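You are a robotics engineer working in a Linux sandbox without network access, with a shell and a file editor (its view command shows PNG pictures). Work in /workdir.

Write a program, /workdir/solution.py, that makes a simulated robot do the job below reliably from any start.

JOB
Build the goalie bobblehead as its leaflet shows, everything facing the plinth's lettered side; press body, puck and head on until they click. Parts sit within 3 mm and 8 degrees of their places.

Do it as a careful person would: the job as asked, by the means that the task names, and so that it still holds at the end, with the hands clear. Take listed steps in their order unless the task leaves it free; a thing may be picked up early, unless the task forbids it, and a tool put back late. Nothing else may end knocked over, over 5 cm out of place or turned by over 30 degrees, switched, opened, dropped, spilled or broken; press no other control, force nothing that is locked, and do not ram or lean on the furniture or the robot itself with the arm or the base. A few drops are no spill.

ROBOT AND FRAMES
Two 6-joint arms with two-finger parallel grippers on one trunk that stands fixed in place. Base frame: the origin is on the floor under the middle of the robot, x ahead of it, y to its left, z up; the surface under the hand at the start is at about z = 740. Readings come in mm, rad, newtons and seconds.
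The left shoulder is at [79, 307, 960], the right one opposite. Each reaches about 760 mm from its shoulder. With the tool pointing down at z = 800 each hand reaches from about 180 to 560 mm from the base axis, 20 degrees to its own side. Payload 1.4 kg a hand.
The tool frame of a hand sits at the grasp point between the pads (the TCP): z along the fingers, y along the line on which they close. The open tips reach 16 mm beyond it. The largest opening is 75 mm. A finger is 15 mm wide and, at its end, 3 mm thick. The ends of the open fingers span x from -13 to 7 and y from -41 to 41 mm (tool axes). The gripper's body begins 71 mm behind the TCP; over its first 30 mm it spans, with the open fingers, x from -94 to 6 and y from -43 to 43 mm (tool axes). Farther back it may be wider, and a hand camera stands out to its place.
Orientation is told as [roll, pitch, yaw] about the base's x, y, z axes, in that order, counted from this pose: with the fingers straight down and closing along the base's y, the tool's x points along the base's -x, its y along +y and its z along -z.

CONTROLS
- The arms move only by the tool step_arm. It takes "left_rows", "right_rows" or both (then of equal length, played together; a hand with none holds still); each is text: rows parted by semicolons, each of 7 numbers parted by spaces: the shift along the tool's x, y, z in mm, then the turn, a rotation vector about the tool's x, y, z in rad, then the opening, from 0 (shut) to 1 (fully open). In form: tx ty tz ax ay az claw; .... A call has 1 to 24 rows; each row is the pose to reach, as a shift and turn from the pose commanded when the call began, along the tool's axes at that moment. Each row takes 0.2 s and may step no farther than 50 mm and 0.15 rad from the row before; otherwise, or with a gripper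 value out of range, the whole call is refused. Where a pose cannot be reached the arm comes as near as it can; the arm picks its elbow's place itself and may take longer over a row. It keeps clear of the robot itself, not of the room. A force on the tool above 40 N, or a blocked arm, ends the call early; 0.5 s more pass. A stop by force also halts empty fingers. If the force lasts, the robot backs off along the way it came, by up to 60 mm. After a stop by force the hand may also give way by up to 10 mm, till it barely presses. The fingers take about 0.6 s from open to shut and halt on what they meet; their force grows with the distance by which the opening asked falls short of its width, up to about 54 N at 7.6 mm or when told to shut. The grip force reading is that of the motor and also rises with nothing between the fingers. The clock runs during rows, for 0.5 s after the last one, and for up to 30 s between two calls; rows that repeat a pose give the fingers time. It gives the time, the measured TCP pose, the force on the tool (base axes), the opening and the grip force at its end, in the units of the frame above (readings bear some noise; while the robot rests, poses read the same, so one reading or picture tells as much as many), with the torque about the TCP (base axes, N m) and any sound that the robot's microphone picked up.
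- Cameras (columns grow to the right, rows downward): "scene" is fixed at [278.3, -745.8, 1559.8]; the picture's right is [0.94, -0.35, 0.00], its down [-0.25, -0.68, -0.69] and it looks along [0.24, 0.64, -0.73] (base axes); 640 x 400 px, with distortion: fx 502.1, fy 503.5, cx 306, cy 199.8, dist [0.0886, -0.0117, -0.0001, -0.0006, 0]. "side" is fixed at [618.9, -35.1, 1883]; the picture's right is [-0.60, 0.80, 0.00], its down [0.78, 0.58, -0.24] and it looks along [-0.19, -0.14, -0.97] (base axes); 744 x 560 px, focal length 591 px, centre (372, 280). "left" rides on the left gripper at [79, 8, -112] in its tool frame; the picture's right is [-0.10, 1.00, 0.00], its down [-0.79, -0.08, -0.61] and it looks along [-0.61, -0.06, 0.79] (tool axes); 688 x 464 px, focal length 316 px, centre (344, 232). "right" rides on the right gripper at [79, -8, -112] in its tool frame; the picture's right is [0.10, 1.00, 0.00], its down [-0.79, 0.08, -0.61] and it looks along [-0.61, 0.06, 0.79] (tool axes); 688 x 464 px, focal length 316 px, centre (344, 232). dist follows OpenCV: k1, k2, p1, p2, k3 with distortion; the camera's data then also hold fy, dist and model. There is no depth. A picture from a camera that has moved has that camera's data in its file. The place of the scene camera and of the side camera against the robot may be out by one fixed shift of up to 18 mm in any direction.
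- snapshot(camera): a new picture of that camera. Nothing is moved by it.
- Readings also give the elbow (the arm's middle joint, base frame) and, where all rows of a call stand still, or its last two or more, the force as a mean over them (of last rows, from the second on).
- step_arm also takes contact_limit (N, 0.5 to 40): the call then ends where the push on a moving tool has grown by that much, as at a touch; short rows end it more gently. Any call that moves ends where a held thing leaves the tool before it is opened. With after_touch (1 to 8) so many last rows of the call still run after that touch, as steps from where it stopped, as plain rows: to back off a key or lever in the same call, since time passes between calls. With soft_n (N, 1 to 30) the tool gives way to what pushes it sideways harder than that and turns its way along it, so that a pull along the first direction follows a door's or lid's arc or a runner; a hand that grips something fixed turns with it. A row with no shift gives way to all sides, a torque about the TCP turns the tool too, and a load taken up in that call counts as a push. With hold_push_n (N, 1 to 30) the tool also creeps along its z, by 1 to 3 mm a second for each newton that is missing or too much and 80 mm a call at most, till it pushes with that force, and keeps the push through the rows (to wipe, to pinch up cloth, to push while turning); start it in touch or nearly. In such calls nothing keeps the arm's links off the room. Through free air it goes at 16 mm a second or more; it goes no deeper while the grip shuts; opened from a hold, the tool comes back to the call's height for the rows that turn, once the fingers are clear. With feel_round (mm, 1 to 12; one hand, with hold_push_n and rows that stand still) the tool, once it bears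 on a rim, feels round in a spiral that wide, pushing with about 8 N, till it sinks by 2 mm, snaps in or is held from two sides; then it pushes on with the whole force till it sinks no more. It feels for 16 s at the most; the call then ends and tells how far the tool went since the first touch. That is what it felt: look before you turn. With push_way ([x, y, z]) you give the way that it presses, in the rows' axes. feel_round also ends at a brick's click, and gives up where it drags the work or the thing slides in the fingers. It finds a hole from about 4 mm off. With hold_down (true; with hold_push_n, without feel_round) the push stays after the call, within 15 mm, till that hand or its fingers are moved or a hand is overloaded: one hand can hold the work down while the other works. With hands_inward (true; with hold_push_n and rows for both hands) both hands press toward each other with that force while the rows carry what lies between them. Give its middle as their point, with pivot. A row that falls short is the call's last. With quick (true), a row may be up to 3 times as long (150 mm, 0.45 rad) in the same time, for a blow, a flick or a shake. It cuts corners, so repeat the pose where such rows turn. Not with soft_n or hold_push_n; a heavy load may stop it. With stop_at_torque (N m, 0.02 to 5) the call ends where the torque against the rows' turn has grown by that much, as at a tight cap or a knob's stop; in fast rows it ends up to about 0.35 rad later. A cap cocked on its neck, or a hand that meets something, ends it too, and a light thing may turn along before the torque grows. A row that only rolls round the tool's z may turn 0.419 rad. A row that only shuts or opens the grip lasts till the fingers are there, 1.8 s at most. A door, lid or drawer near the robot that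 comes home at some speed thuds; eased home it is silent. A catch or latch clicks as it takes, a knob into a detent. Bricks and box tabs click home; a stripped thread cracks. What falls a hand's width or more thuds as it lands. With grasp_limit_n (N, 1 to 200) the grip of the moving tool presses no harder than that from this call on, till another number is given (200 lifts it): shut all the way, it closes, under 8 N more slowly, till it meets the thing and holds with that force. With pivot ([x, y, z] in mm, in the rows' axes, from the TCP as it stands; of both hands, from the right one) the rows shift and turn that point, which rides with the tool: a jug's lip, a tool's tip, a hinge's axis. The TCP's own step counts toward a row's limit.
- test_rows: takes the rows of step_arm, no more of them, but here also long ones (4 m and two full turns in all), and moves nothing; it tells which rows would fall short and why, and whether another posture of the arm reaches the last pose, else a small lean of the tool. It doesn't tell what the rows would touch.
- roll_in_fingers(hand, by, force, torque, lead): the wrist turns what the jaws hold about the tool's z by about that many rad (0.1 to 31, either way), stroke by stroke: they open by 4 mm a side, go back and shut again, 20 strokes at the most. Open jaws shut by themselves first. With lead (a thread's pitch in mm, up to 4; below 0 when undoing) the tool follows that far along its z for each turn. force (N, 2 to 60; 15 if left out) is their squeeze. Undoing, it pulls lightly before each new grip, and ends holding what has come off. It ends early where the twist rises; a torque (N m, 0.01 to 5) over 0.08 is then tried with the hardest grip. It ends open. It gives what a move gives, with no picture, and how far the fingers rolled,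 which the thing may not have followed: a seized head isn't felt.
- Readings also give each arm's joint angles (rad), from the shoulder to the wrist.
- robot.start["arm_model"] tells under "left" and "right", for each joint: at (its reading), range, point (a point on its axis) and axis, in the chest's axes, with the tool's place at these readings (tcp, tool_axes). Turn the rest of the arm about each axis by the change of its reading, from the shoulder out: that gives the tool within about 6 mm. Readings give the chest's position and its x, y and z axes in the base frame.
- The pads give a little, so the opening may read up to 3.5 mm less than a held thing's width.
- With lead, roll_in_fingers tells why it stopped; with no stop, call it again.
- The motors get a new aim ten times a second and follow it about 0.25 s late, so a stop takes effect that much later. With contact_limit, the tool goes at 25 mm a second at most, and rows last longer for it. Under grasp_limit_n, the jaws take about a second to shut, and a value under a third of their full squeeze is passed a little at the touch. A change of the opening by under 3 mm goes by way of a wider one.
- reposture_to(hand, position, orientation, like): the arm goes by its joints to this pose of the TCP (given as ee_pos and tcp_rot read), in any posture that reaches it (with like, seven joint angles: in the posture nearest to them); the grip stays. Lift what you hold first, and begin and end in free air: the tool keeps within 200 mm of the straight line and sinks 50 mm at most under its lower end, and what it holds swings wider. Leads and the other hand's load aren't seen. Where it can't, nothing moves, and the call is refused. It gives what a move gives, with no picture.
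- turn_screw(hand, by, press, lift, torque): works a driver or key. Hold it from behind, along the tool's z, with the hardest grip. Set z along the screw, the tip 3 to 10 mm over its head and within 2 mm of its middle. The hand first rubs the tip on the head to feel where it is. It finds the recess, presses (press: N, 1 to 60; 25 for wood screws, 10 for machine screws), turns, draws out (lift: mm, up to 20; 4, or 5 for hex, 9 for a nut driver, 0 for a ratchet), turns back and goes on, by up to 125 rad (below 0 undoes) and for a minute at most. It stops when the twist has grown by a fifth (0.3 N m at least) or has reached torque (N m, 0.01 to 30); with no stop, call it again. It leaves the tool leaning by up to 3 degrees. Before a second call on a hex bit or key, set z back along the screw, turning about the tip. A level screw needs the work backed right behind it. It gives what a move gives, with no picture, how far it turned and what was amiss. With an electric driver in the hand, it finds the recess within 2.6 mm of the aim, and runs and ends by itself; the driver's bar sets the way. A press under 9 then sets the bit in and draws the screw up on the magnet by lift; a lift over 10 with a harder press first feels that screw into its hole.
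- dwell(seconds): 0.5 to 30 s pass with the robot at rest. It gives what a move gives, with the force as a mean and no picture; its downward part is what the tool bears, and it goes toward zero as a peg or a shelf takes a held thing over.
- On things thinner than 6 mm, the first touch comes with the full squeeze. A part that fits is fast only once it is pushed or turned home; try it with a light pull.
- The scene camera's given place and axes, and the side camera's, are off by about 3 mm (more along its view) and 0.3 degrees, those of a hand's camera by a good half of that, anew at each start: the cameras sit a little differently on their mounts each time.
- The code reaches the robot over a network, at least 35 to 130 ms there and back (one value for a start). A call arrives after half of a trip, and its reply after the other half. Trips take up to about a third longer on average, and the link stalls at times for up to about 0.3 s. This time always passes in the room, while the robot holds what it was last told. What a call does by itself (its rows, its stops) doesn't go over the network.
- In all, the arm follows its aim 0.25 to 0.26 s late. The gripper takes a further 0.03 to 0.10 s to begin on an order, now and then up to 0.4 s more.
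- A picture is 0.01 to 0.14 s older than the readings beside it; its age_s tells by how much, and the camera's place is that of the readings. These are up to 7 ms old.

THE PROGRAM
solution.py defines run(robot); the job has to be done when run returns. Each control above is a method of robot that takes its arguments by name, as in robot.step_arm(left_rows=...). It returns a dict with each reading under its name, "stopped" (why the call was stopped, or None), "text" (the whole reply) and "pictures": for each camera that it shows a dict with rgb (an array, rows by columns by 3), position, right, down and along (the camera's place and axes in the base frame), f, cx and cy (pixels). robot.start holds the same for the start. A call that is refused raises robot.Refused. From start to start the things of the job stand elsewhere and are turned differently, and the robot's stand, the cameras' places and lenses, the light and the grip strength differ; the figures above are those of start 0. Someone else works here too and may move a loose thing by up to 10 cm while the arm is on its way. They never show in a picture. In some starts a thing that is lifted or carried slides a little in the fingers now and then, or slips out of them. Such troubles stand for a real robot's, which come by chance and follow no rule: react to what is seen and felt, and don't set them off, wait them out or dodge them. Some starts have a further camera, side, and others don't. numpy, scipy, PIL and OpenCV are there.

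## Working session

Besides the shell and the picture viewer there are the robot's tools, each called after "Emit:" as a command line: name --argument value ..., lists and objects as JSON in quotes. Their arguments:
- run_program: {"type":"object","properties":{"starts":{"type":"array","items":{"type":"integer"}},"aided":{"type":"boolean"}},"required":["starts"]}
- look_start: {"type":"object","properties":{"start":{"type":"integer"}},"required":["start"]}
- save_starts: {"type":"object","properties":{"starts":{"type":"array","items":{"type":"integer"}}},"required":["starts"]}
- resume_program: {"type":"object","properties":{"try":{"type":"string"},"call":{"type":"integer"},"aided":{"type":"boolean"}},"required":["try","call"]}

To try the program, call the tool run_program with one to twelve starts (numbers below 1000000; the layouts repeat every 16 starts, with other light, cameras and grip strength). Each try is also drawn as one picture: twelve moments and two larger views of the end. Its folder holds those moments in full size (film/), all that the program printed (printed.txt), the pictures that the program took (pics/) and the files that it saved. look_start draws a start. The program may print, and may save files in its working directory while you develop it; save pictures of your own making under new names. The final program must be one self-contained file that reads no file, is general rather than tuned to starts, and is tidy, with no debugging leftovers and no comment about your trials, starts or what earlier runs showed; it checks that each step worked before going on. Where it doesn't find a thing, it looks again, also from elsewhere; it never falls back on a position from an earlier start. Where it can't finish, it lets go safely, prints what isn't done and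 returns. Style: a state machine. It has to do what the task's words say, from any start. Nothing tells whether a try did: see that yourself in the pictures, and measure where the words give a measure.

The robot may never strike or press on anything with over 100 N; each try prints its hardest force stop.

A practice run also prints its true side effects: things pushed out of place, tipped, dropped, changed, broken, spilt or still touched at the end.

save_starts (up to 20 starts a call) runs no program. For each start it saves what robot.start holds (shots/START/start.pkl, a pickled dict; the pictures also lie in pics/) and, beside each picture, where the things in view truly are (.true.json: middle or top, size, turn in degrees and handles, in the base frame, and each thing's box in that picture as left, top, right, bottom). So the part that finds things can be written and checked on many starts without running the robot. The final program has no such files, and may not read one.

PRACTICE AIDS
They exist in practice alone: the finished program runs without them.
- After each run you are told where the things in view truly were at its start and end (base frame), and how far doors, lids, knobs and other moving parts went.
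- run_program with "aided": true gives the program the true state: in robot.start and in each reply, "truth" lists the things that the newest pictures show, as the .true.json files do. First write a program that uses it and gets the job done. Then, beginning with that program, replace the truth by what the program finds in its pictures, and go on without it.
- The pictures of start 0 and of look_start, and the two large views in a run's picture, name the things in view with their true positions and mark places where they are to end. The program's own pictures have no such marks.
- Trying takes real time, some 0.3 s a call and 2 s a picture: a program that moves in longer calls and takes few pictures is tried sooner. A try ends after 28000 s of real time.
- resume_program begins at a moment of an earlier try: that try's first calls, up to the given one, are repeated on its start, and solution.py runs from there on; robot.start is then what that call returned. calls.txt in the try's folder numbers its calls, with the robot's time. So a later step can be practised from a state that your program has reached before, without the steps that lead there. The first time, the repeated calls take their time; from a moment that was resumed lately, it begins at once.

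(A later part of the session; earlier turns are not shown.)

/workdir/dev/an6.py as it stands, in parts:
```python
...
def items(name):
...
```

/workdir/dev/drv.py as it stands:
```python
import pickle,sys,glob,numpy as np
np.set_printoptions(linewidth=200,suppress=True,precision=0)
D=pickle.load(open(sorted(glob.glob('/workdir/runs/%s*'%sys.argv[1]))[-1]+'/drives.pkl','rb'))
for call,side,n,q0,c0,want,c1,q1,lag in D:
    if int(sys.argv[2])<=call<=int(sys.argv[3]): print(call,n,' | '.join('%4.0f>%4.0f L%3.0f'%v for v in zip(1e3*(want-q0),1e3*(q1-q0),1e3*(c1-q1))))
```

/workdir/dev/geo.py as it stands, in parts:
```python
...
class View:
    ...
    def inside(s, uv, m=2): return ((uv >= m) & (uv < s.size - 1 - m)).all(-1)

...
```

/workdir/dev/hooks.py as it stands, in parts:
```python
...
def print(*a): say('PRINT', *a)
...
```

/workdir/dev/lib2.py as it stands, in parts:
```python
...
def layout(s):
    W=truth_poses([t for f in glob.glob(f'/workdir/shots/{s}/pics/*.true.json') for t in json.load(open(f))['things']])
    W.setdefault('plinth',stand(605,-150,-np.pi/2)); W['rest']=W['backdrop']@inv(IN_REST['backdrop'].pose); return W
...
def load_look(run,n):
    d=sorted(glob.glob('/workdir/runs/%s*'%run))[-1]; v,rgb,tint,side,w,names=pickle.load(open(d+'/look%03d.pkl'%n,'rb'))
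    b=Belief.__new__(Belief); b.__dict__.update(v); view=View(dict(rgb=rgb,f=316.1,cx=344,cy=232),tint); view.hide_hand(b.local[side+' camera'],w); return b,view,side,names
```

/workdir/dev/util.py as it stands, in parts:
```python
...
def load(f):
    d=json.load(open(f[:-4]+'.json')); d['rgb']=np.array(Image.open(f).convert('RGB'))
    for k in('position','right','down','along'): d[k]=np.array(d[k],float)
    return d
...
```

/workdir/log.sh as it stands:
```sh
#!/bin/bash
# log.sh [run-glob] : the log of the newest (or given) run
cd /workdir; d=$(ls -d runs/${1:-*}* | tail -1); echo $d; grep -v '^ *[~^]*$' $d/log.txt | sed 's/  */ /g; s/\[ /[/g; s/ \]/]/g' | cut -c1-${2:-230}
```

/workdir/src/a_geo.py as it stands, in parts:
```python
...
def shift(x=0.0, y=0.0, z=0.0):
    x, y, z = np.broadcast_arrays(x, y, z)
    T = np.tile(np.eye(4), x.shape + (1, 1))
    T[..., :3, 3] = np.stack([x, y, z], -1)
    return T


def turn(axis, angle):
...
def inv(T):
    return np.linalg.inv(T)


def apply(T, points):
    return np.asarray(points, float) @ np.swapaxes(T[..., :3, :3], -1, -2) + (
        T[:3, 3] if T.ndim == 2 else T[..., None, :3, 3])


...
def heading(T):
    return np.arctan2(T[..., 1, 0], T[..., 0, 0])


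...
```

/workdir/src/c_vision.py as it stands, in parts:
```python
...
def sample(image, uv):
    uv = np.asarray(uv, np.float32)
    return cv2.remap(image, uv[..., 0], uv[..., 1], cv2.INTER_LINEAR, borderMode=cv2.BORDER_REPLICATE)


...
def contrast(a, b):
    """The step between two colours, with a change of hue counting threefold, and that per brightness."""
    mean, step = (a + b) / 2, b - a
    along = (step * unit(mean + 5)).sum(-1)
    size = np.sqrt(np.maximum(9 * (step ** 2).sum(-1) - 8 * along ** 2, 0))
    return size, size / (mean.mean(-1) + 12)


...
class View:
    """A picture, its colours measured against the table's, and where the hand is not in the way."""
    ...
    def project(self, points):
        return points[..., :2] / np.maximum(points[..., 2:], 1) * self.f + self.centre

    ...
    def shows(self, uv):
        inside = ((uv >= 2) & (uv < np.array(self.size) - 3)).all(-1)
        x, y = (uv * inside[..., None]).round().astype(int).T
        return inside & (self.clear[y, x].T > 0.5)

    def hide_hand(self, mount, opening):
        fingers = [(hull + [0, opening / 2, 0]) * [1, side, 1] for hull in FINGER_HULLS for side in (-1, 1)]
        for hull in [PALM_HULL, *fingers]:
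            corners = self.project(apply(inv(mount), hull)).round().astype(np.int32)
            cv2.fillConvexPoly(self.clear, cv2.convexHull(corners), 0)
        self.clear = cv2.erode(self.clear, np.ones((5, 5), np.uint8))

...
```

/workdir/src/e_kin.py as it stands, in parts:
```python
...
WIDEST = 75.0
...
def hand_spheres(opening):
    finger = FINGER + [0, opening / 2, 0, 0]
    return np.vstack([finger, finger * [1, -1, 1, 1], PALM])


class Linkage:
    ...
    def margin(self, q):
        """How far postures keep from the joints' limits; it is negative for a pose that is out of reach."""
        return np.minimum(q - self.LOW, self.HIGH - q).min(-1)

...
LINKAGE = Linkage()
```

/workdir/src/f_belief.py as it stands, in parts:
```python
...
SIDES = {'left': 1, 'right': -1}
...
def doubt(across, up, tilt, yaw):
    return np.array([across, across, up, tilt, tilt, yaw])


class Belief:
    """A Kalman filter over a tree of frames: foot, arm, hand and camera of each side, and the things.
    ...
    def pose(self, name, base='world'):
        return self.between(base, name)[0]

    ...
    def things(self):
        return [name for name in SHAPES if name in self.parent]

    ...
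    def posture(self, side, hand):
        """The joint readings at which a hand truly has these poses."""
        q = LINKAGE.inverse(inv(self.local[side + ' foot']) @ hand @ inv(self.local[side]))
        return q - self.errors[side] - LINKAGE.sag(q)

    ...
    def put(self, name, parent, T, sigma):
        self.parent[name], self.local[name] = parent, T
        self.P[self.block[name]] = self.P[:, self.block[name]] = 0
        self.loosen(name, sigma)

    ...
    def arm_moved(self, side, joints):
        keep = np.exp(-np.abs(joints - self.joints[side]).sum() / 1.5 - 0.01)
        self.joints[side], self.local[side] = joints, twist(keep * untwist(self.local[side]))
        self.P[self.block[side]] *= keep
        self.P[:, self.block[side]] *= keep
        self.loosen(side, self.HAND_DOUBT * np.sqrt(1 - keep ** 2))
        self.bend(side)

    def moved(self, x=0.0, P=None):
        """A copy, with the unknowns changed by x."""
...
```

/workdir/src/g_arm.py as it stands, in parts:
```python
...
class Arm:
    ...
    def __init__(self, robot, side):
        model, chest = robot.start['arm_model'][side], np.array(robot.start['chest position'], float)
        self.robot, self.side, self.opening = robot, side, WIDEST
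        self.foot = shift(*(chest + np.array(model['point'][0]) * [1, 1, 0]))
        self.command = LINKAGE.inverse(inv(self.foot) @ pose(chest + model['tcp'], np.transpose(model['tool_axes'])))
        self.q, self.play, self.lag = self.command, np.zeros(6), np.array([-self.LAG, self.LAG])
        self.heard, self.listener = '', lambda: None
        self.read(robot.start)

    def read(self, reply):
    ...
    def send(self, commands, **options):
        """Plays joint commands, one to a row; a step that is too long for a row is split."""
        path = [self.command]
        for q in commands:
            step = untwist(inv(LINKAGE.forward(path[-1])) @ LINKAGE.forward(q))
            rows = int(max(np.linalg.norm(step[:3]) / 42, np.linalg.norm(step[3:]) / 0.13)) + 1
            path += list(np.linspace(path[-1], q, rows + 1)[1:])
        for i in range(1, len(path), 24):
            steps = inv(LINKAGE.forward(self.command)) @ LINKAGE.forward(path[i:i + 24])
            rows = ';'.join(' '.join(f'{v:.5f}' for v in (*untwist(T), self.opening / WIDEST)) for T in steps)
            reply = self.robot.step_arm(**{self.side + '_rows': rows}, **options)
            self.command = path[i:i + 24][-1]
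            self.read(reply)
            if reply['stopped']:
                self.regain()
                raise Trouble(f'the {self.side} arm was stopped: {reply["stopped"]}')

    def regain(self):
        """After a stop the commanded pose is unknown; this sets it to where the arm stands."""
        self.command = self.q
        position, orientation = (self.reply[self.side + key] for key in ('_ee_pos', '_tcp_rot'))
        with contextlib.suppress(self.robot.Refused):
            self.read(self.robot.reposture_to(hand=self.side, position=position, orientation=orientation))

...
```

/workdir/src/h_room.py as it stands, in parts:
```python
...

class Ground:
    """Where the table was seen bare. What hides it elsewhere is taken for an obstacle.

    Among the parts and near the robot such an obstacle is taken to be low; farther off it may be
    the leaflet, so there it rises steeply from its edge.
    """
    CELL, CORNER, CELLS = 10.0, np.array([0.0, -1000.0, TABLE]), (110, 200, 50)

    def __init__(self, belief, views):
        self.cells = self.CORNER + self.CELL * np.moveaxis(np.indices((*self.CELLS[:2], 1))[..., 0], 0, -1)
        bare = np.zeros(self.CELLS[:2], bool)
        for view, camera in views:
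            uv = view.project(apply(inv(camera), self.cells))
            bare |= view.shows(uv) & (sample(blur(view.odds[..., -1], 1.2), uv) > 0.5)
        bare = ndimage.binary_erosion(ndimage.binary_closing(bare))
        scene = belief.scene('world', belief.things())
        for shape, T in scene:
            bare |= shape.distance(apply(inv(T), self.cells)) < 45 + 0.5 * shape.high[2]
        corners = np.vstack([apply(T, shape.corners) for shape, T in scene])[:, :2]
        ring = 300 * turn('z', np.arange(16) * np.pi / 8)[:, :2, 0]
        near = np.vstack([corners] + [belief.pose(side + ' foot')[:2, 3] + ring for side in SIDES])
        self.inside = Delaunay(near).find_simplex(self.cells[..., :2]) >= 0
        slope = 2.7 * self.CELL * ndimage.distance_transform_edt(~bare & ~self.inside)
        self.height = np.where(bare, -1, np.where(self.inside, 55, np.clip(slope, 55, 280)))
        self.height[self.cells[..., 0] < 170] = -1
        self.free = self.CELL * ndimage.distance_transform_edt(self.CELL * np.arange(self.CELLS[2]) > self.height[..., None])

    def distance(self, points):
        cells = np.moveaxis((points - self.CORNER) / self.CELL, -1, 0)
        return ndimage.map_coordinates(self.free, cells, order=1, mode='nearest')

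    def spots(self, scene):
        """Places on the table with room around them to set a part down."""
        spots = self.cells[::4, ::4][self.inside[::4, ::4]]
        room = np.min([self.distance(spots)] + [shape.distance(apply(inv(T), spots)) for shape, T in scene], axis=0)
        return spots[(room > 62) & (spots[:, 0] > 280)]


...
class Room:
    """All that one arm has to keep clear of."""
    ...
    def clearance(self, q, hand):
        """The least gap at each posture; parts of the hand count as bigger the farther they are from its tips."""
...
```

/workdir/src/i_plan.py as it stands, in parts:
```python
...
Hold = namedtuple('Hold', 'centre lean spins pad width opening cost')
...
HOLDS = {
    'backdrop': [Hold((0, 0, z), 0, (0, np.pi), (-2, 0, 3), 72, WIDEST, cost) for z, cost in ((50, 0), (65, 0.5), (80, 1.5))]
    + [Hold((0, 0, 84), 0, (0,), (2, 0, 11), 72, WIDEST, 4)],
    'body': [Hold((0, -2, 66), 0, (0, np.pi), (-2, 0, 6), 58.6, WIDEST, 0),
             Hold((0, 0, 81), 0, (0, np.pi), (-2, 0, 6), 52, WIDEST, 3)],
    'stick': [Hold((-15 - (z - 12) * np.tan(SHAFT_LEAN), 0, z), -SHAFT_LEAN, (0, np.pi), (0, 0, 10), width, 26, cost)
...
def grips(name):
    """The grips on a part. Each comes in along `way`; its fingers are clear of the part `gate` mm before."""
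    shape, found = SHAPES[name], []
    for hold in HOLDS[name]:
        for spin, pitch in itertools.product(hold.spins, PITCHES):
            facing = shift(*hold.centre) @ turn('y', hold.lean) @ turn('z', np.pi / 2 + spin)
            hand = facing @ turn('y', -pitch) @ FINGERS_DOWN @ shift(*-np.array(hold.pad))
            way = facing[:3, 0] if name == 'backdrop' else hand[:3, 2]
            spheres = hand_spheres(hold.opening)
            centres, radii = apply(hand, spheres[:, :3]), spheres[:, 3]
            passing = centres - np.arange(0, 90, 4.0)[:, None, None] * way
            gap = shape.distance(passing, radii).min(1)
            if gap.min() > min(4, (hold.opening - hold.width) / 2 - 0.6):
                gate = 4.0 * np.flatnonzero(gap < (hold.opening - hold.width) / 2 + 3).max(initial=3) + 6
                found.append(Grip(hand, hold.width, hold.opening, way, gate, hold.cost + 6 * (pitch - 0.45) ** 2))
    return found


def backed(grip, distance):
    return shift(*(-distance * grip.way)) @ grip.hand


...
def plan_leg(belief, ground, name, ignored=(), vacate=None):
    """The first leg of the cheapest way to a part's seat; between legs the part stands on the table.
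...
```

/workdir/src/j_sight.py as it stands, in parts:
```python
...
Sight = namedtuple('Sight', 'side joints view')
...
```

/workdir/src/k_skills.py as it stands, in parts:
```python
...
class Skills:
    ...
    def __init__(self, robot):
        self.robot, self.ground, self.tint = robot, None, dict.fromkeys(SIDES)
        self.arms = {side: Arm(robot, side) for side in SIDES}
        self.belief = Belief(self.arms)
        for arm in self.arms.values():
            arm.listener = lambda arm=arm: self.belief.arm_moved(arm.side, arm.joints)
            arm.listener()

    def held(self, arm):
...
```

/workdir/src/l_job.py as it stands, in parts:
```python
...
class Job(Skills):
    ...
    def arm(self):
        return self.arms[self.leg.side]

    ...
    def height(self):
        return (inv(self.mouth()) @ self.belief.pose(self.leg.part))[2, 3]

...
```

```bash
cd /workdir && for r in 016_start0 016_start3 016_start6; do ./log.sh $r 190 | grep -v -E "\] (look|steer|press|== (choose|survey|start|release)|recognise)" | head -24; done
```

```text
runs/016_start0
[21] == reach ['backdrop'] t=38 right backdrop to plinth z52 p0.55 c13 [0. 34.]
[27] TRUTH backdrop board [575.0, -441.0, 791.0] -92.0 -> [578.0, -441.0, 791.0] -92.0 tilt 5 [746.0, 836.0]
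[30] TRUTH backdrop board [578.0, -441.0, 791.0] -92.0 -> [581.0, -442.0, 791.0] -91.0 tilt 8 [746.0, 836.0]
[34] shut 70.5
[45] lower [0.4 -1.4 -0.5 -0.7 -0.9 -0.3] w=70.5
[51] SEATED backdrop [0. -1.8 1.9 -0.1 -0. 0.2] eye [0.06 -0.85 0.53] misses []
[54] PRINT backdrop: 0.6 mm and 0.4 degrees from its place 0.9454426535167305 [0.46 -0.16 0.32 0.01 -0. -0.]
[56] == reach ['body'] t=108 left body to plinth z68 p1.00 c17 [0. 0.]
[70] shut 58.5
[74] TRUTH polar bear head [464.0, -165.0, 772.0] 158.0 -> [320.0, -210.0, 763.0] -22.0 tilt 80 [723.0, 802.0]
[74] TEXT heard: thud stopped in row 18 (left hand): the held thing left the tool; the commanded pose is now the measured one
[75] PRINT carry: the left arm was stopped: stopped in row 18 (left hand): the held thing left the tool; the commanded pose is now the measured one
[75] == recover ['body'] t=154 w=0.0
[93] PRINT survey: the right hand is held up
[93] == recover ['body'] t=191
[110] PRINT survey: the right hand is held up
[110] == recover ['body'] t=224
[127] PRINT survey: the right hand is held up
[127] == recover ['body'] t=256
[144] PRINT survey: the right hand is held up
[144] == recover ['body'] t=288
[161] PRINT survey: the right hand is held up
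[161] == recover ['body'] t=321
runs/016_start3
[22] == reach ['backdrop'] t=42 right backdrop to plinth z52 p0.40 c12 [0. 34.]
[33] shut 71.0
[46] lower [-0. 0.2 -2.3 -0.6 -1.2 0.3] w=71.0
[51] SEATED backdrop [-0.1 0.7 -0.1 -0.1 -0.2 -0.1] eye [0.04 -0.7 0.71] misses []
[54] PRINT backdrop: 0.5 mm and 0.3 degrees from its place 0.8193724359545256 [0.31 0.19 0.27 0. -0. 0.]
[57] PRINT choose: no grip brings the body to its place
[57] == recover ['body'] t=116
[75] PRINT choose: no grip brings the body to its place
[75] == recover ['body'] t=155
[93] PRINT choose: no grip brings the body to its place
[93] == recover ['body'] t=194
[111] PRINT choose: no grip brings the body to its place
[111] == recover ['body'] t=234
[129] PRINT choose: no grip brings the body to its place
[129] == recover ['body'] t=273
[147] PRINT choose: no grip brings the body to its place
[147] == recover ['body'] t=312
[165] PRINT choose: no grip brings the body to its place
[165] == recover ['body'] t=352
[183] PRINT choose: no grip brings the body to its place
runs/016_start6
[23] == reach ['backdrop'] t=46 right backdrop to plinth z82 p0.40 c15 [0. 34.]
[35] shut 71.0
[48] lower [-0.4 0.4 -1.1 -0.8 -0.9 0.2] w=71.0
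[54] SEATED backdrop [-0.3 0.8 0.1 0.3 -0. 0.] eye [0.04 -0.61 0.79] misses []
[56] TRUTH backdrop board [589.0, -200.0, 791.0] -90.0 -> [587.0, -200.0, 791.0] -90.0 tilt 3 [746.0, 836.0]
[57] PRINT backdrop: 0.1 mm and 2.4 degrees from its place 0.7962602524124018 [-0.04 -0.11 -0.06 0.04 0. -0.]
[59] == reach ['body'] t=118 right body to world z69 p0.70 c25 [480. -80.]
[70] shut 58.1
[71] TEXT stopped in row 8 (right hand): the held thing left the tool; the commanded pose is now the measured one
[72] PRINT grasp: the right arm was stopped: stopped in row 8 (right hand): the held thing left the tool; the commanded pose is now the measured one
[72] == recover ['body'] t=139 w=0.0
[93] PRINT choose: the body is not where it seemed to be
[93] == recover ['body'] t=181
[111] PRINT choose: the body is not where it seemed to be
[111] == recover ['body'] t=219
[129] PRINT choose: the body is not where it seemed to be
[129] == recover ['body'] t=257
[147] PRINT choose: the body is not where it seemed to be
[147] == recover ['body'] t=295
[165] PRINT choose: the body is not where it seemed to be
[165] == recover ['body'] t=333
[183] PRINT choose: the body is not where it seemed to be
[183] == recover ['body'] t=371
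```

View /workdir/runs/016_start0/film.png

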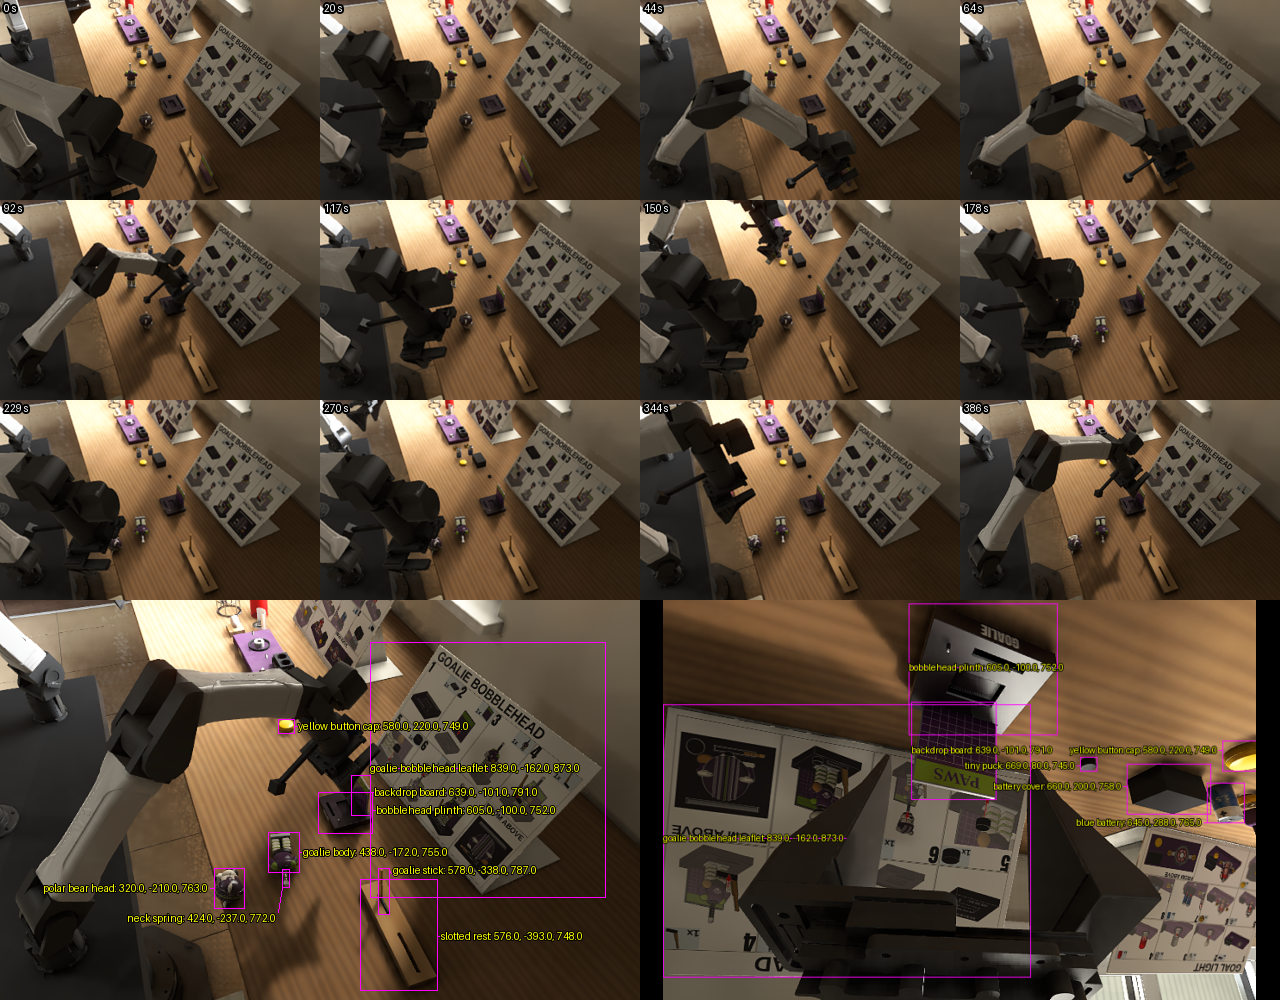

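```bash
cd /workdir && ./log.sh 016_start0 190 | awk -F'[][]' '$2>=56 && $2<=94' ; ./log.sh 016_start6 190 | awk -F'[][]' '$2>=59 && $2<=75'; ./log.sh 016_start8 190 | grep -v -E "\] (look|steer|== (choose|survey|start|release)|recognise)" | tail -32
```

```text
[56] recognise 13 body 0.66 [470. 83.] 161
[56] == reach ['body'] t=108 left body to plinth z68 p1.00 c17 [0. 0.]
[61] look 14 body 0.67 [2.6 -2.2 3.1 0.2 -3.5 0.4]
[63] look 15 body 0.64 [-0.3 -0.8 -0.6 0.1 -0. -0.2]
[69] look 16 body 0.63 [0.2 -0.9 -0.9 0.2 -0.1 -0.1]
[70] shut 58.5
[72] look 17 body 0.61 [-0.1 -0.5 -0.3 -0.2 -0.2 -0.2]
[74] TRUTH polar bear head [464.0, -165.0, 772.0] 158.0 -> [320.0, -210.0, 763.0] -22.0 tilt 80 [723.0, 802.0]
[74] TEXT heard: thud stopped in row 18 (left hand): the held thing left the tool; the commanded pose is now the measured one
[75] PRINT carry: the left arm was stopped: stopped in row 18 (left hand): the held thing left the tool; the commanded pose is now the measured one
[75] == recover ['body'] t=154 w=0.0
[77] == survey ['body'] t=159
[93] PRINT survey: the right hand is held up
[93] == recover ['body'] t=191
[93] == survey ['body'] t=191
[59] recognise 13 body 0.68 [407. -179.] 158
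[59] == reach ['body'] t=118 right body to world z69 p0.70 c25 [480. -80.]
[61] look 14 body 0.65 [-0.9 -0.9 0.2 0. 0. 0.3]
[63] look 15 body 0.66 [-0.1 -0.2 0.2 0. -0. 0.2]
[66] steer 3 [-4.5 -1.5 1.2 0.3 -0.1 -0.6] -> [-1. -0.2 0.1 -0. -0.5 0.2] 0.5
[69] look 16 body 0.69 [0.2 -0.1 0.1 -0. -0. 0.1]
[70] shut 58.1
[71] TEXT stopped in row 8 (right hand): the held thing left the tool; the commanded pose is now the measured one
[72] PRINT grasp: the right arm was stopped: stopped in row 8 (right hand): the held thing left the tool; the commanded pose is now the measured one
[72] == recover ['body'] t=139 w=0.0
[74] == survey ['body'] t=143
[110] press 2 h 0.8 -> -8.8 [0.1 0.1] F [5.4 2. -0.7]
[111] press 2 h -8.8 -> -9.9 [0.6 0.5] F [0.2 1.4 3.1]
[112] press 2 h -9.9 -> -10.5 [0.9 0.2] F [2.2 1.9 3.]
[115] SEATED stick [0.9 1.5 -0. 0.5 -0.4 -0.3] eye [-0.15 -0.7 0.7] misses []
[116] TRUTH goalie stick [572.0, -139.0, 789.0] -90.0 -> [574.0, -139.0, 789.0] -90.0 tilt 0 [749.0, 829.0]
[118] PRINT stick: 1.5 mm and 1.0 degrees from its place 0.743209034314416 [0.95 0.22 1.17 0.01 -0.01 -0.01]
[120] == reach ['puck'] t=230 right puck to plinth z20 p0.70 c31 [33. -29.]
[129] shut 16.5
[149] lower [0.1 0.2 -0.5 -1.9 0.3 -0.2] w=16.5
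[150] TEXT heard: snap
[150] press 2 h -0.5 -> -6.4 [-1. 1.2] F [4.6 1.1 -1.8]
[152] SEATED puck [-0.4 2.7 -0.6 -0.1 0.5 0.1] eye [0.06 -0.93 0.35] misses []
[155] PRINT puck: 0.3 mm and 1.4 degrees from its place 0.5776731393009015 [-0.09 0.16 -0.19 -0.01 0.02 -0.]
[157] == reach ['head'] t=289 left head to world z46 p0.40 c25 [360. 0.]
[172] shut 51.3
[183] lower [1.9 0. -0.1 -0.1 0.6 -0.3] w=51.3
[189] == reach ['head'] t=357 right head to body z45 p0.70 c13 [0. 0.]
[203] shut 51.8
[220] lower [0.1 -0.9 -2.3 -1.7 -0.4 0.] w=51.8
[221] press 2 h -2.3 -> -14.2 [0.5 -2.9] F [8.8 2.5 0.4]
[222] press 2 h -14.2 -> -20.4 [-0.3 0.] F [4. 0.6 1.9]
[223] press 2 h -20.4 -> -24.7 [-0.3 0.8] F [3.2 0.3 6.]
[224] press 2 h -24.7 -> -24.4 [-0.4 1.1] F [-0.5 -0.9 4.9]
[226] press 4 h -22.7 -> -22.6 [0.2 0.8] F [-8.3 -1.5 3.6]
[228] press 6 h -22.9 -> -24.5 [0.4 0.2] F [-7. -1.8 6.3]
[229] press 6 h -24.5 -> -25.3 [0.5 -0.2] F [0.6 -1.3 8.8]
[231] press 8 h -24.5 -> -33.6 [0.3 -0.5] F [1.1 1. 6.8]
[232] TEXT heard: snap
[232] press 8 h -33.6 -> -36.6 [0.2 0.] F [-0.3 -0.9 9.3]
[234] SEATED head [-0. 0.4 -1. 0. -0. 0.1] eye [0.27 -0.82 0.5] misses []
[237] PRINT head: 0.7 mm and 1.1 degrees from its place 0.5993446230263993 [0.4 -0.13 -0.59 0.01 -0.01 -0.01]
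[237] == finish [] t=446 w=74.6
```

```bash
cd /workdir && python3 dev/drv.py 016_start0 86 94; sed -n '88,95p' runs/016_start0/calls.txt; python3 - <<'E'
import cv2,glob,numpy as np
g=cv2.imread('runs/016_start0/ground.png'); g=cv2.resize(g,None,fx=3,fy=3,interpolation=cv2.INTER_NEAREST)
fs=sorted(glob.glob('runs/016_start0/film/*')); print(fs)
im=cv2.imread(fs[-1]); print(im.shape,g.shape)
h=max(g.shape[0],im.shape[0]); pad=lambda a:np.pad(a,((0,h-a.shape[0]),(0,0),(0,0)))
cv2.imwrite('/tmp/a.png',np.hstack([pad(g),pad(im)]))
E
cat runs/016_start0/printed.txt | tail -5
```

```text
86 5  146> 144 L 10 |   69> 103 L -3 | -171>-194 L -6 |  281> 268 L 28 |   -4>   2 L-20 |   -9>   1 L-25
88 9  552> 540 L 22 |  -34> -29 L-25 |   22>  11 L 27 |   13>  11 L 25 |   -6>   2 L-25 |  -10> -16 L-15
90 9  562> 547 L 31 |   -5>   3 L-32 |   11>  11 L 23 |    3>   4 L 22 |   -7>  -2 L-27 |    6>  19 L -1
88 181.4 s step_arm
89 181.5 s snapshot
90 184.3 s step_arm
91 184.3 s snapshot
92 189.9 s step_arm
93 191.1 s step_arm
94 196.5 s step_arm
95 197.5 s step_arm
['runs/016_start0/film/00_0s.png', 'runs/016_start0/film/01_20s.png', 'runs/016_start0/film/02_44s.png', 'runs/016_start0/film/03_64s.png', 'runs/016_start0/film/04_92s.png', 'runs/016_start0/film/05_117s.png', 'runs/016_start0/film/06_150s.png', 'runs/016_start0/film/07_178s.png', 'runs/016_start0/film/08_229s.png', 'runs/016_start0/film/09_270s.png', 'runs/016_start0/film/10_344s.png', 'runs/016_start0/film/11_386s.png']
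(400, 640, 3) (330, 600, 3)
```

View /tmp/a.png

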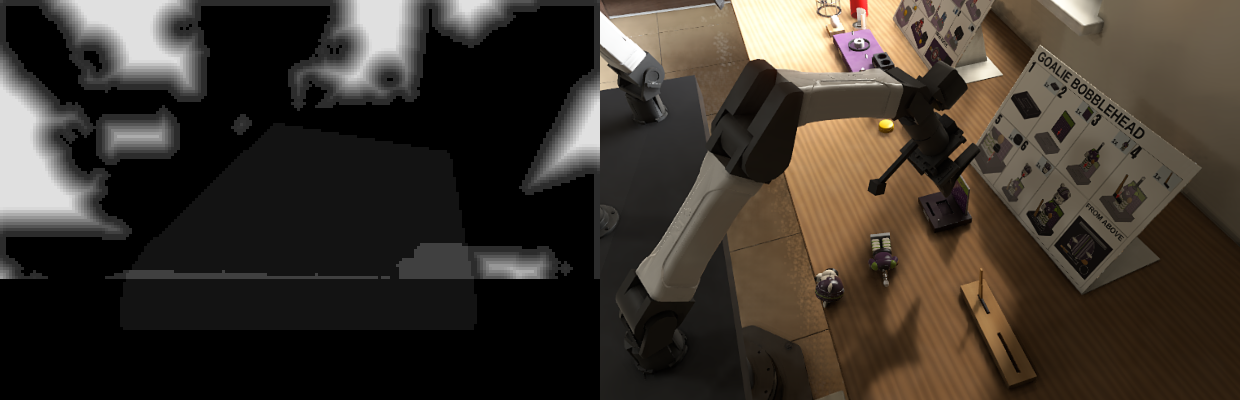

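```bash
cd /workdir && cat >> dev/lib2.py <<'E'
def load_survey(run,name='survey.pkl'):
    d=sorted(glob.glob('/workdir/runs/%s*'%run))[-1]; v,S=pickle.load(open(d+'/'+name,'rb'))
    b=Belief.__new__(Belief); b.__dict__.update(v); sights=[]
    for side,q,rgb,tint in S:
        view=View(dict(rgb=rgb,f=316.1,cx=344,cy=232),tint); view.hide_hand(b.local[side+' camera'],75); sights.append(Sight(side,q,view))
    return b,sights
def cameras(b,sights):
    out=[]
    for side,q,view in sights: c=b.moved(); c.arm_moved(side,q); out.append((view,c.pose(side+' camera')))
    return out
E
cat > /tmp/t.py <<'E'
exec(open('/workdir/dev/lib2.py').read())
b,view,side,names=load_look('016_start3',13); _,sights=load_survey('016_start3')
g=Ground(b,cameras(b,sights))
for n in b.things(): T=b.pose(n); print(n,b.parent[n],T[:3,3],np.degrees(heading(T)))
for ign in ([],['head']):
    leg=plan_leg(b,g,'body',ign); print(ign,leg and (leg.side,leg.cost,leg.seat.base))
T=b.pose('body')
for side in SIDES:
  room=Room(b,g,side,['body','head'],True); room0=Room(b,None,side,['body','head'],True)
  for gr in grips('body'):
    q=b.posture(side,np.array([T@backed(gr,d) for d in (0,gr.gate+25)]))
    if LINKAGE.margin(q).min()>-.1: print(side,gr.hand[:3,3].round(),gr.hand[:3,2].round(2),LINKAGE.margin(q),room.clearance(q,hand_spheres(75)),room0.clearance(q,hand_spheres(75)))
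im=np.clip(g.height[::-1,::-1]*.8+20*g.inside[::-1,::-1],0,255).astype(np.uint8)
im=cv2.resize(im,None,fx=4,fy=4,interpolation=0)
ims=[cv2.resize(s.view.rgb.astype(np.uint8)[::-1,::-1],(400,270)) for s in sights]
cv2.imwrite('/tmp/a.png',np.vstack([np.pad(np.dstack([im]*3),((0,0),(0,400),(0,0))),np.hstack(ims[:3]),np.hstack(ims[3:][::-1])])[...,::-1])
E
python3 /tmp/t.py
```

```text
plinth world [ 518.41 -289.33  740.  ] -135.48545740382076
rest world [ 331.49 -561.08  740.  ] -154.11428691257493
backdrop plinth [ 542.16 -313.93  746.27] -135.40141753801092
body world [ 604.05 -152.4   740.  ] -169.0
stick rest [ 377.07 -539.69  747.36] -154.1420705915737
puck world [ 395. -366.  740.] 26.999999999999996
head world [ 479.09 -131.22  740.  ] 26.999999999999996
[] ('left', np.float64(27.541312859411104), 'plinth')
['head'] ('left', np.float64(27.541312859411104), 'plinth')
left [-0. -8. 66.] [ 0.    0.96 -0.29] [0.14 0.47] [-3.64 14.42] [-3.64 14.42]
left [-0. -8. 65.] [ 0.    0.98 -0.22] [0.24 0.44] [-13.85  -0.05] [-13.85  -0.05]
left [-0. -8. 65.] [ 0.    0.99 -0.15] [0.29 0.41] [-23.77 -14.31] [-23.77 -14.31]
left [-0. -6. 81.] [ 0.    0.96 -0.29] [0.13 0.48] [11.36 27.12] [11.36 27.12]
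left [-0. -6. 80.] [ 0.    0.98 -0.22] [0.24 0.44] [ 1.15 14.07] [ 1.15 14.07]
left [-0. -6. 80.] [ 0.    0.99 -0.15] [0.3  0.41] [-8.77  0.69] [-8.77  0.69]
```

View /tmp/a.png

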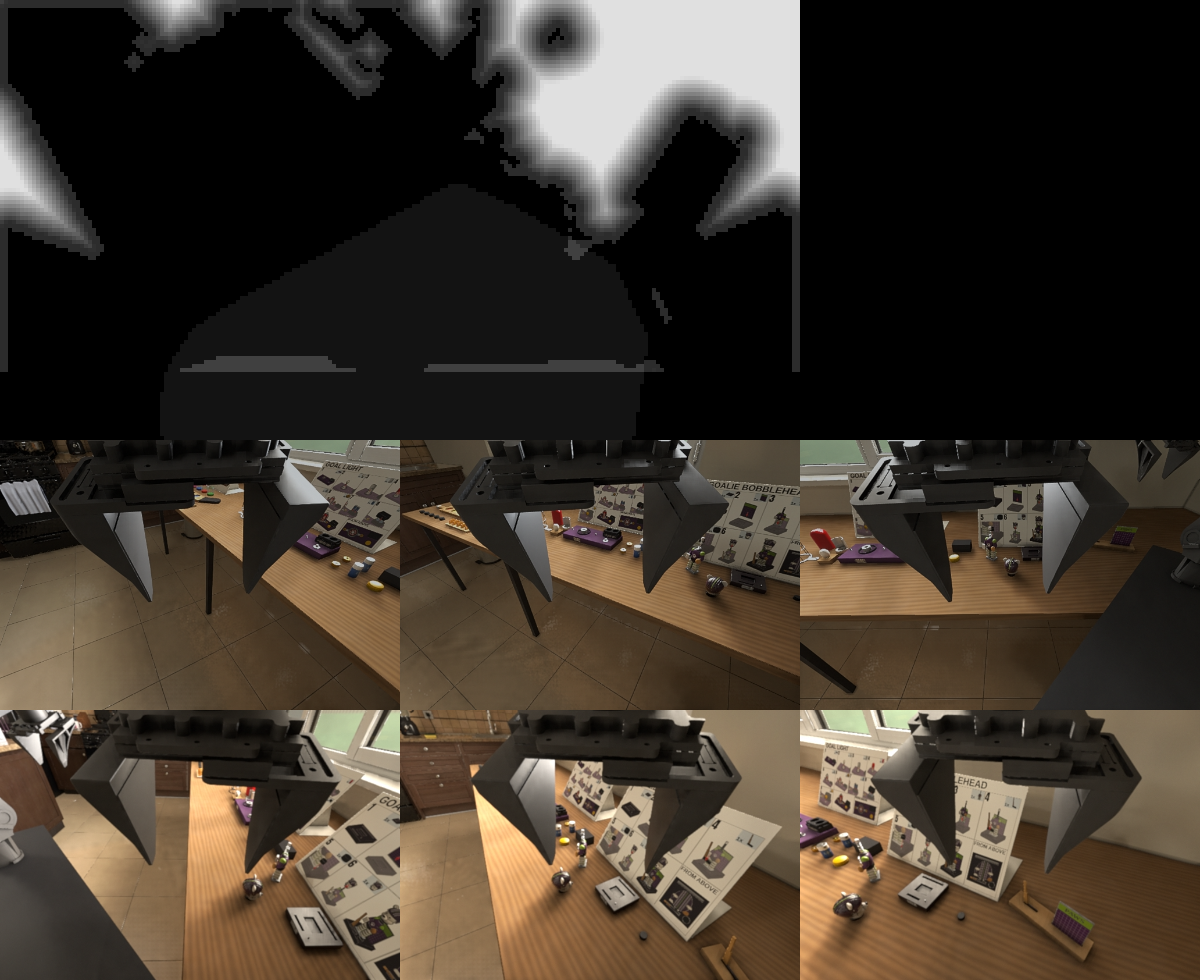

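```bash
cd /workdir && cat > /tmp/t.py <<'E'
exec(open('/workdir/dev/lib2.py').read())
def front_edge(views, plinth, nearest):
    angles, offsets = np.linspace(-0.3, 0.3, 41), np.arange(nearest, nearest - 400, -4.0)
    score = []
    for angle in angles:
        cells = apply(plinth @ turn('z', angle), np.stack(np.meshgrid(np.arange(-400, 401, 16.0), offsets, 0), -1)[:, :, 0])
        total = count = 0
        for view, camera in views:
            uv = view.project(apply(inv(camera), cells))
            rgb, seen = sample(view.rgb, uv), view.shows(uv)
            seen = seen[:-4] & seen[4:]
            total += (np.minimum(contrast(rgb[:-4], rgb[4:])[1], 0.4) * seen).sum(1)
            count += seen.sum(1)
        score.append(total / (count + 30))
    return np.array(score),angles,offsets[2:-2]
out=[]
for run in ['015_start1','015_start2','015_start5','016_start0','016_start3','016_start6','016_start8']:
    b,sights=load_survey(run); W=layout(int(run.split('start')[1])%16); V=cameras(b,sights)
    near=min((inv(W['plinth'])@T)[1,3] for T in W.values())
    t0=time.time(); sc,an,of=front_edge(V,W['plinth'],near-25); i,j=np.unravel_index(sc.argmax(),sc.shape)
    E=W['plinth']@turn('z',an[i])@shift(y=of[j]); far=np.abs(of-of[j])>50
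    print(run,'near %.0f edge %.0f angle %.2f score %.2f next %.2f  base dist %.0f'%(near,of[j],an[i],sc.max(),sc[:,far].max(),-inv(E)[1,3]),'%.1fs'%(time.time()-t0))
E
python3 /tmp/t.py
```

```text
015_start1 near -130 edge -291 angle -0.03 score 0.28 next 0.11  base dist 168 0.2s
015_start2 near -125 edge -302 angle 0.03 score 0.25 next 0.15  base dist 149 0.2s
015_start5 near -124 edge -329 angle 0.03 score 0.28 next 0.15  base dist 171 0.2s
016_start0 near -143 edge -440 angle -0.06 score 0.25 next 0.23  base dist 173 0.2s
016_start3 near -124 edge -317 angle 0.08 score 0.22 next 0.17  base dist 248 0.2s
016_start6 near -150 edge -311 angle -0.02 score 0.31 next 0.27  base dist 247 0.2s
016_start8 near -114 edge -447 angle -0.02 score 0.26 next 0.23  base dist 160 0.2s
```

```bash
cd /workdir && cat > /tmp/t.py <<'E'
exec(open('/workdir/dev/lib2.py').read())
out=[]
for run in ['015_start1','015_start2','015_start5','016_start0','016_start3','016_start6']:
    b,sights=load_survey(run); W=layout(int(run.split('start')[1])%16); V=cameras(b,sights)
    cells=apply(W['plinth'],np.stack(np.meshgrid(np.arange(-600,600,3.0),np.arange(250,-600,-3.0),0),-1)[:,:,0])
    tot=0;cnt=0
    for view,cam in V:
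        p=apply(inv(cam),cells); uv=view.project(p); w=view.shows(uv)[...,None]/np.linalg.norm(p,axis=-1,keepdims=True)**2
        tot=tot+w*sample(view.rgb,uv)/np.median(view.rgb); cnt=cnt+w
    im=np.ascontiguousarray(np.clip(90*tot/(cnt+1e-12),0,255).astype(np.uint8))
    o=inv(W['plinth'])[:2,3]; cv2.circle(im,(int((o[0]+600)/3),int((250-o[1])/3)),4,(255,0,0),-1)
    for y in range(0,-600,-100): cv2.putText(im,str(y),(0,int((250-y)/3)),0,.35,(0,255,255))
    out.append(im)
cv2.imwrite('/tmp/a.png',np.vstack([np.hstack(out[:3]),np.hstack(out[3:])])[...,::-1])
E
python3 /tmp/t.py
```

```text
(no output)
```

View /tmp/a.png

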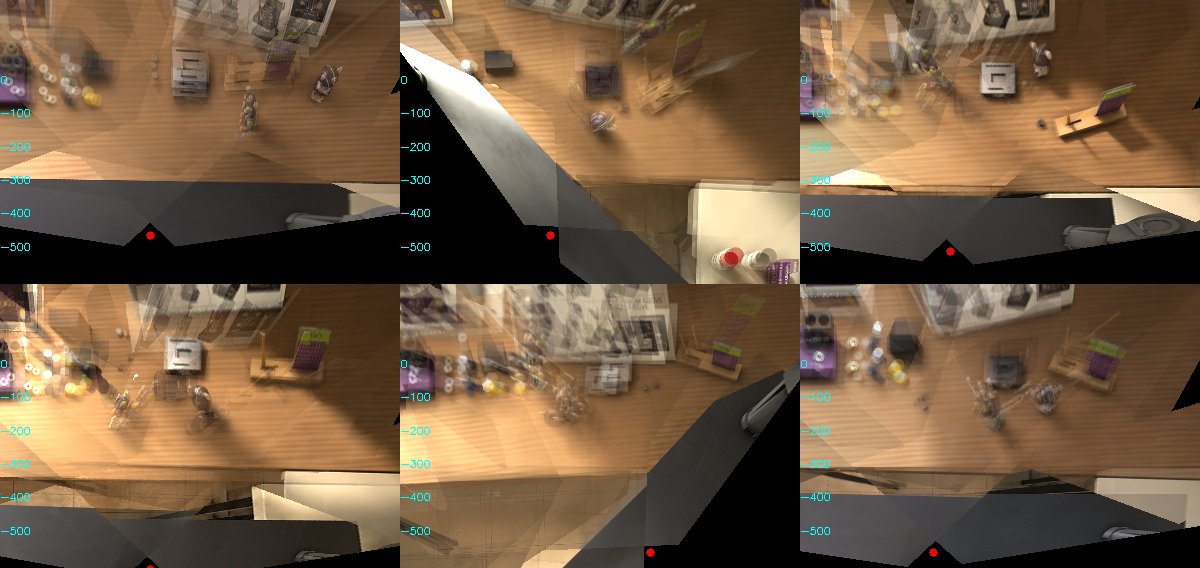

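```bash
cd /workdir && cat > dev/ed.py <<'E'
def sub(f,a,b,n=1):
    f='/workdir/'+f; s=open(f).read(); assert s.count(a)==n,(f,a,s.count(a)); open(f,'w').write(s.replace(a,b))
def between(f,a,b,new):
    f='/workdir/'+f; s=open(f).read(); i=s.index(a); j=s.index(b,i+1) if b else len(s); open(f,'w').write(s[:i]+new+s[j:])
E
python3 - <<'E'
exec(open('/workdir/dev/ed.py').read())
sub('src/g_arm.py',"self.heard, self.listener = '', lambda: None","self.heard, self.listener, self.pair = '', lambda: None, [self]")
sub('src/g_arm.py',"""                self.regain()
""","""                for arm in self.pair:
                    arm.regain(reply)
""")
sub('src/g_arm.py','''    def regain(self):
        """After a stop the commanded pose is unknown; this sets it to where the arm stands."""
        self.command = self.q
''','''    def regain(self, reply):
        """After a stop the commanded poses of both arms are unknown; this sets one to where it stands."""
        self.read(reply)
        self.command = self.q
''')
sub('src/k_skills.py',"            arm.listener()\n","            arm.pair = list(self.arms.values())\n            arm.listener()\n")
sub('src/h_room.py',"class Ground:",'''def front_edge(belief, views):
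    """A frame on the table's near edge, with y toward the parts: the first strong line before them."""
    plinth, angles = belief.pose('plinth'), np.linspace(-0.3, 0.3, 31)
    nearest = min(belief.pose(name, 'plinth')[1, 3] for name in belief.things())
    offsets = np.arange(min(nearest, -100) - 25, -520, -5.0)
    lines = apply(plinth @ turn('z', angles)[:, None] @ shift(y=offsets), shift(x=np.arange(-400, 401, 16))[:, :3, 3])
    total = count = 0
    for view, camera in views:
        uv = view.project(apply(inv(camera), lines))
        rgb, seen = np.array([sample(view.rgb, each) for each in uv]), view.shows(uv)
        seen = seen[:, :-4] & seen[:, 4:]
        total += (np.minimum(contrast(rgb[:, :-4], rgb[:, 4:])[1], 0.4) * seen).sum(-1)
        count += seen.sum(-1)
    score = total / (count + 30)
    first = np.argmax(score.max(0) > 0.7 * score.max())
    return plinth @ turn('z', angles[score[:, first:first + 4].max(1).argmax()]) @ shift(y=offsets[first + 2])


class Ground:''')
sub('src/h_room.py',"        bare = np.zeros(self.CELLS[:2], bool)\n","        bare, self.edge = np.zeros(self.CELLS[:2], bool), front_edge(belief, views)\n")
sub('src/h_room.py',"return spots[(room > 62) & (spots[:, 0] > 280)]","return spots[(room > 62) & (spots[:, 0] > 280) & (apply(inv(self.edge), spots)[:, 1] > 80)]")
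sub('src/i_plan.py',"52, WIDEST, 3)],","52, WIDEST, 3),\n             Hold((0, 0, 72), 0, (np.pi / 2, -np.pi / 2), (0, 0, 10), 27, 60, 3)],")
sub('src/i_plan.py',"""            if gap.min() > min(4, (hold.opening - hold.width) / 2 - 0.6):
""","""            shut = hand_spheres(hold.width)
            if gap.min() > min(4, (hold.opening - hold.width) / 2 - 0.6) and shape.distance(apply(hand, shut[:, :3]), shut[:, 3]).min() > -3.5:
""")
E
cat > /tmp/t.py <<'E'
exec(open('/workdir/dev/lib2.py').read())
for n in HOLDS:
    import collections; print(n,collections.Counter((g.width//1,g.hand[2,3]//8) for g in grips(n)).most_common(6),len(grips(n)))
print([(np.arccos(-g.hand[2,2]).round(2),g.hand[0,2]>0) for g in grips('body') if g.width==27])
for run in ['015_start1','015_start2','015_start5','016_start0','016_start3','016_start6','016_start8']:
    b,sights=load_survey(run); W=layout(int(run.split('start')[1])%16); V=cameras(b,sights)
    for n,T in W.items(): b.put(n,'world',T,doubt(1,1,.01,.01))
    E=inv(W['plinth'])@front_edge(b,V); print(run,E[1,3].round(),heading(E).round(2))
b,view,side,names=load_look('016_start3',13); _,sights=load_survey('016_start3')
g=Ground(b,cameras(b,sights)); leg=plan_leg(b,g,'body'); print(leg.side,leg.cost,leg.seat.base,leg.grip.width,leg.seat.pose[:2,3])
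E
python3 /tmp/t.py | sed 's/np\.float64//g; s/np\.//g'
```

```text
backdrop [((72, (6.0)), 24), ((72, (8.0)), 18), ((72, (10.0)), 13), ((72, (9.0)), 12), ((72, (11.0)), 11), ((72, (7.0)), 6)] 84
body [((52, (10.0)), 22), ((58.0, (8.0)), 17), ((27, (9.0)), 16), ((27, (10.0)), 6), ((52, (9.0)), 2)] 63
stick [((6, (7.0)), 22), ((6, (9.0)), 16), ((9.0, (5.0)), 12), ((9.0, (4.0)), 12), ((6, (10.0)), 8), ((6, (6.0)), 2)] 72
puck [((18, (2.0)), 8), ((18, (1.0)), 4)] 12
head [(((48.0), (5.0)), 48), (((50.0), (5.0)), 48), (((51.0), (5.0)), 48), (((52.0), (5.0)), 48), (((53.0), (5.0)), 24), (((47.0), (5.0)), 3)] 219
[((0.25), False_), ((0.4), False_), ((0.55), False_), ((0.7), False_), ((0.85), False_), ((1.0), False_), ((1.1), False_), ((1.2), False_), ((1.28), False_), ((1.35), False_), ((1.42), False_), ((0.25), True_), ((0.4), True_), ((0.55), True_), ((0.7), True_), ((0.85), True_), ((1.0), True_), ((1.1), True_), ((1.2), True_), ((1.28), True_), ((1.35), True_), ((1.42), True_)]
015_start1 -285.0 -0.02
015_start2 -265.0 -0.06
015_start5 -309.0 0.02
016_start0 -170.0 -0.3
016_start3 -153.0 -0.26
016_start6 -295.0 -0.02
016_start8 -304.0 -0.02
right 27.479896037361094 world 27 [ 360. -440.]
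```

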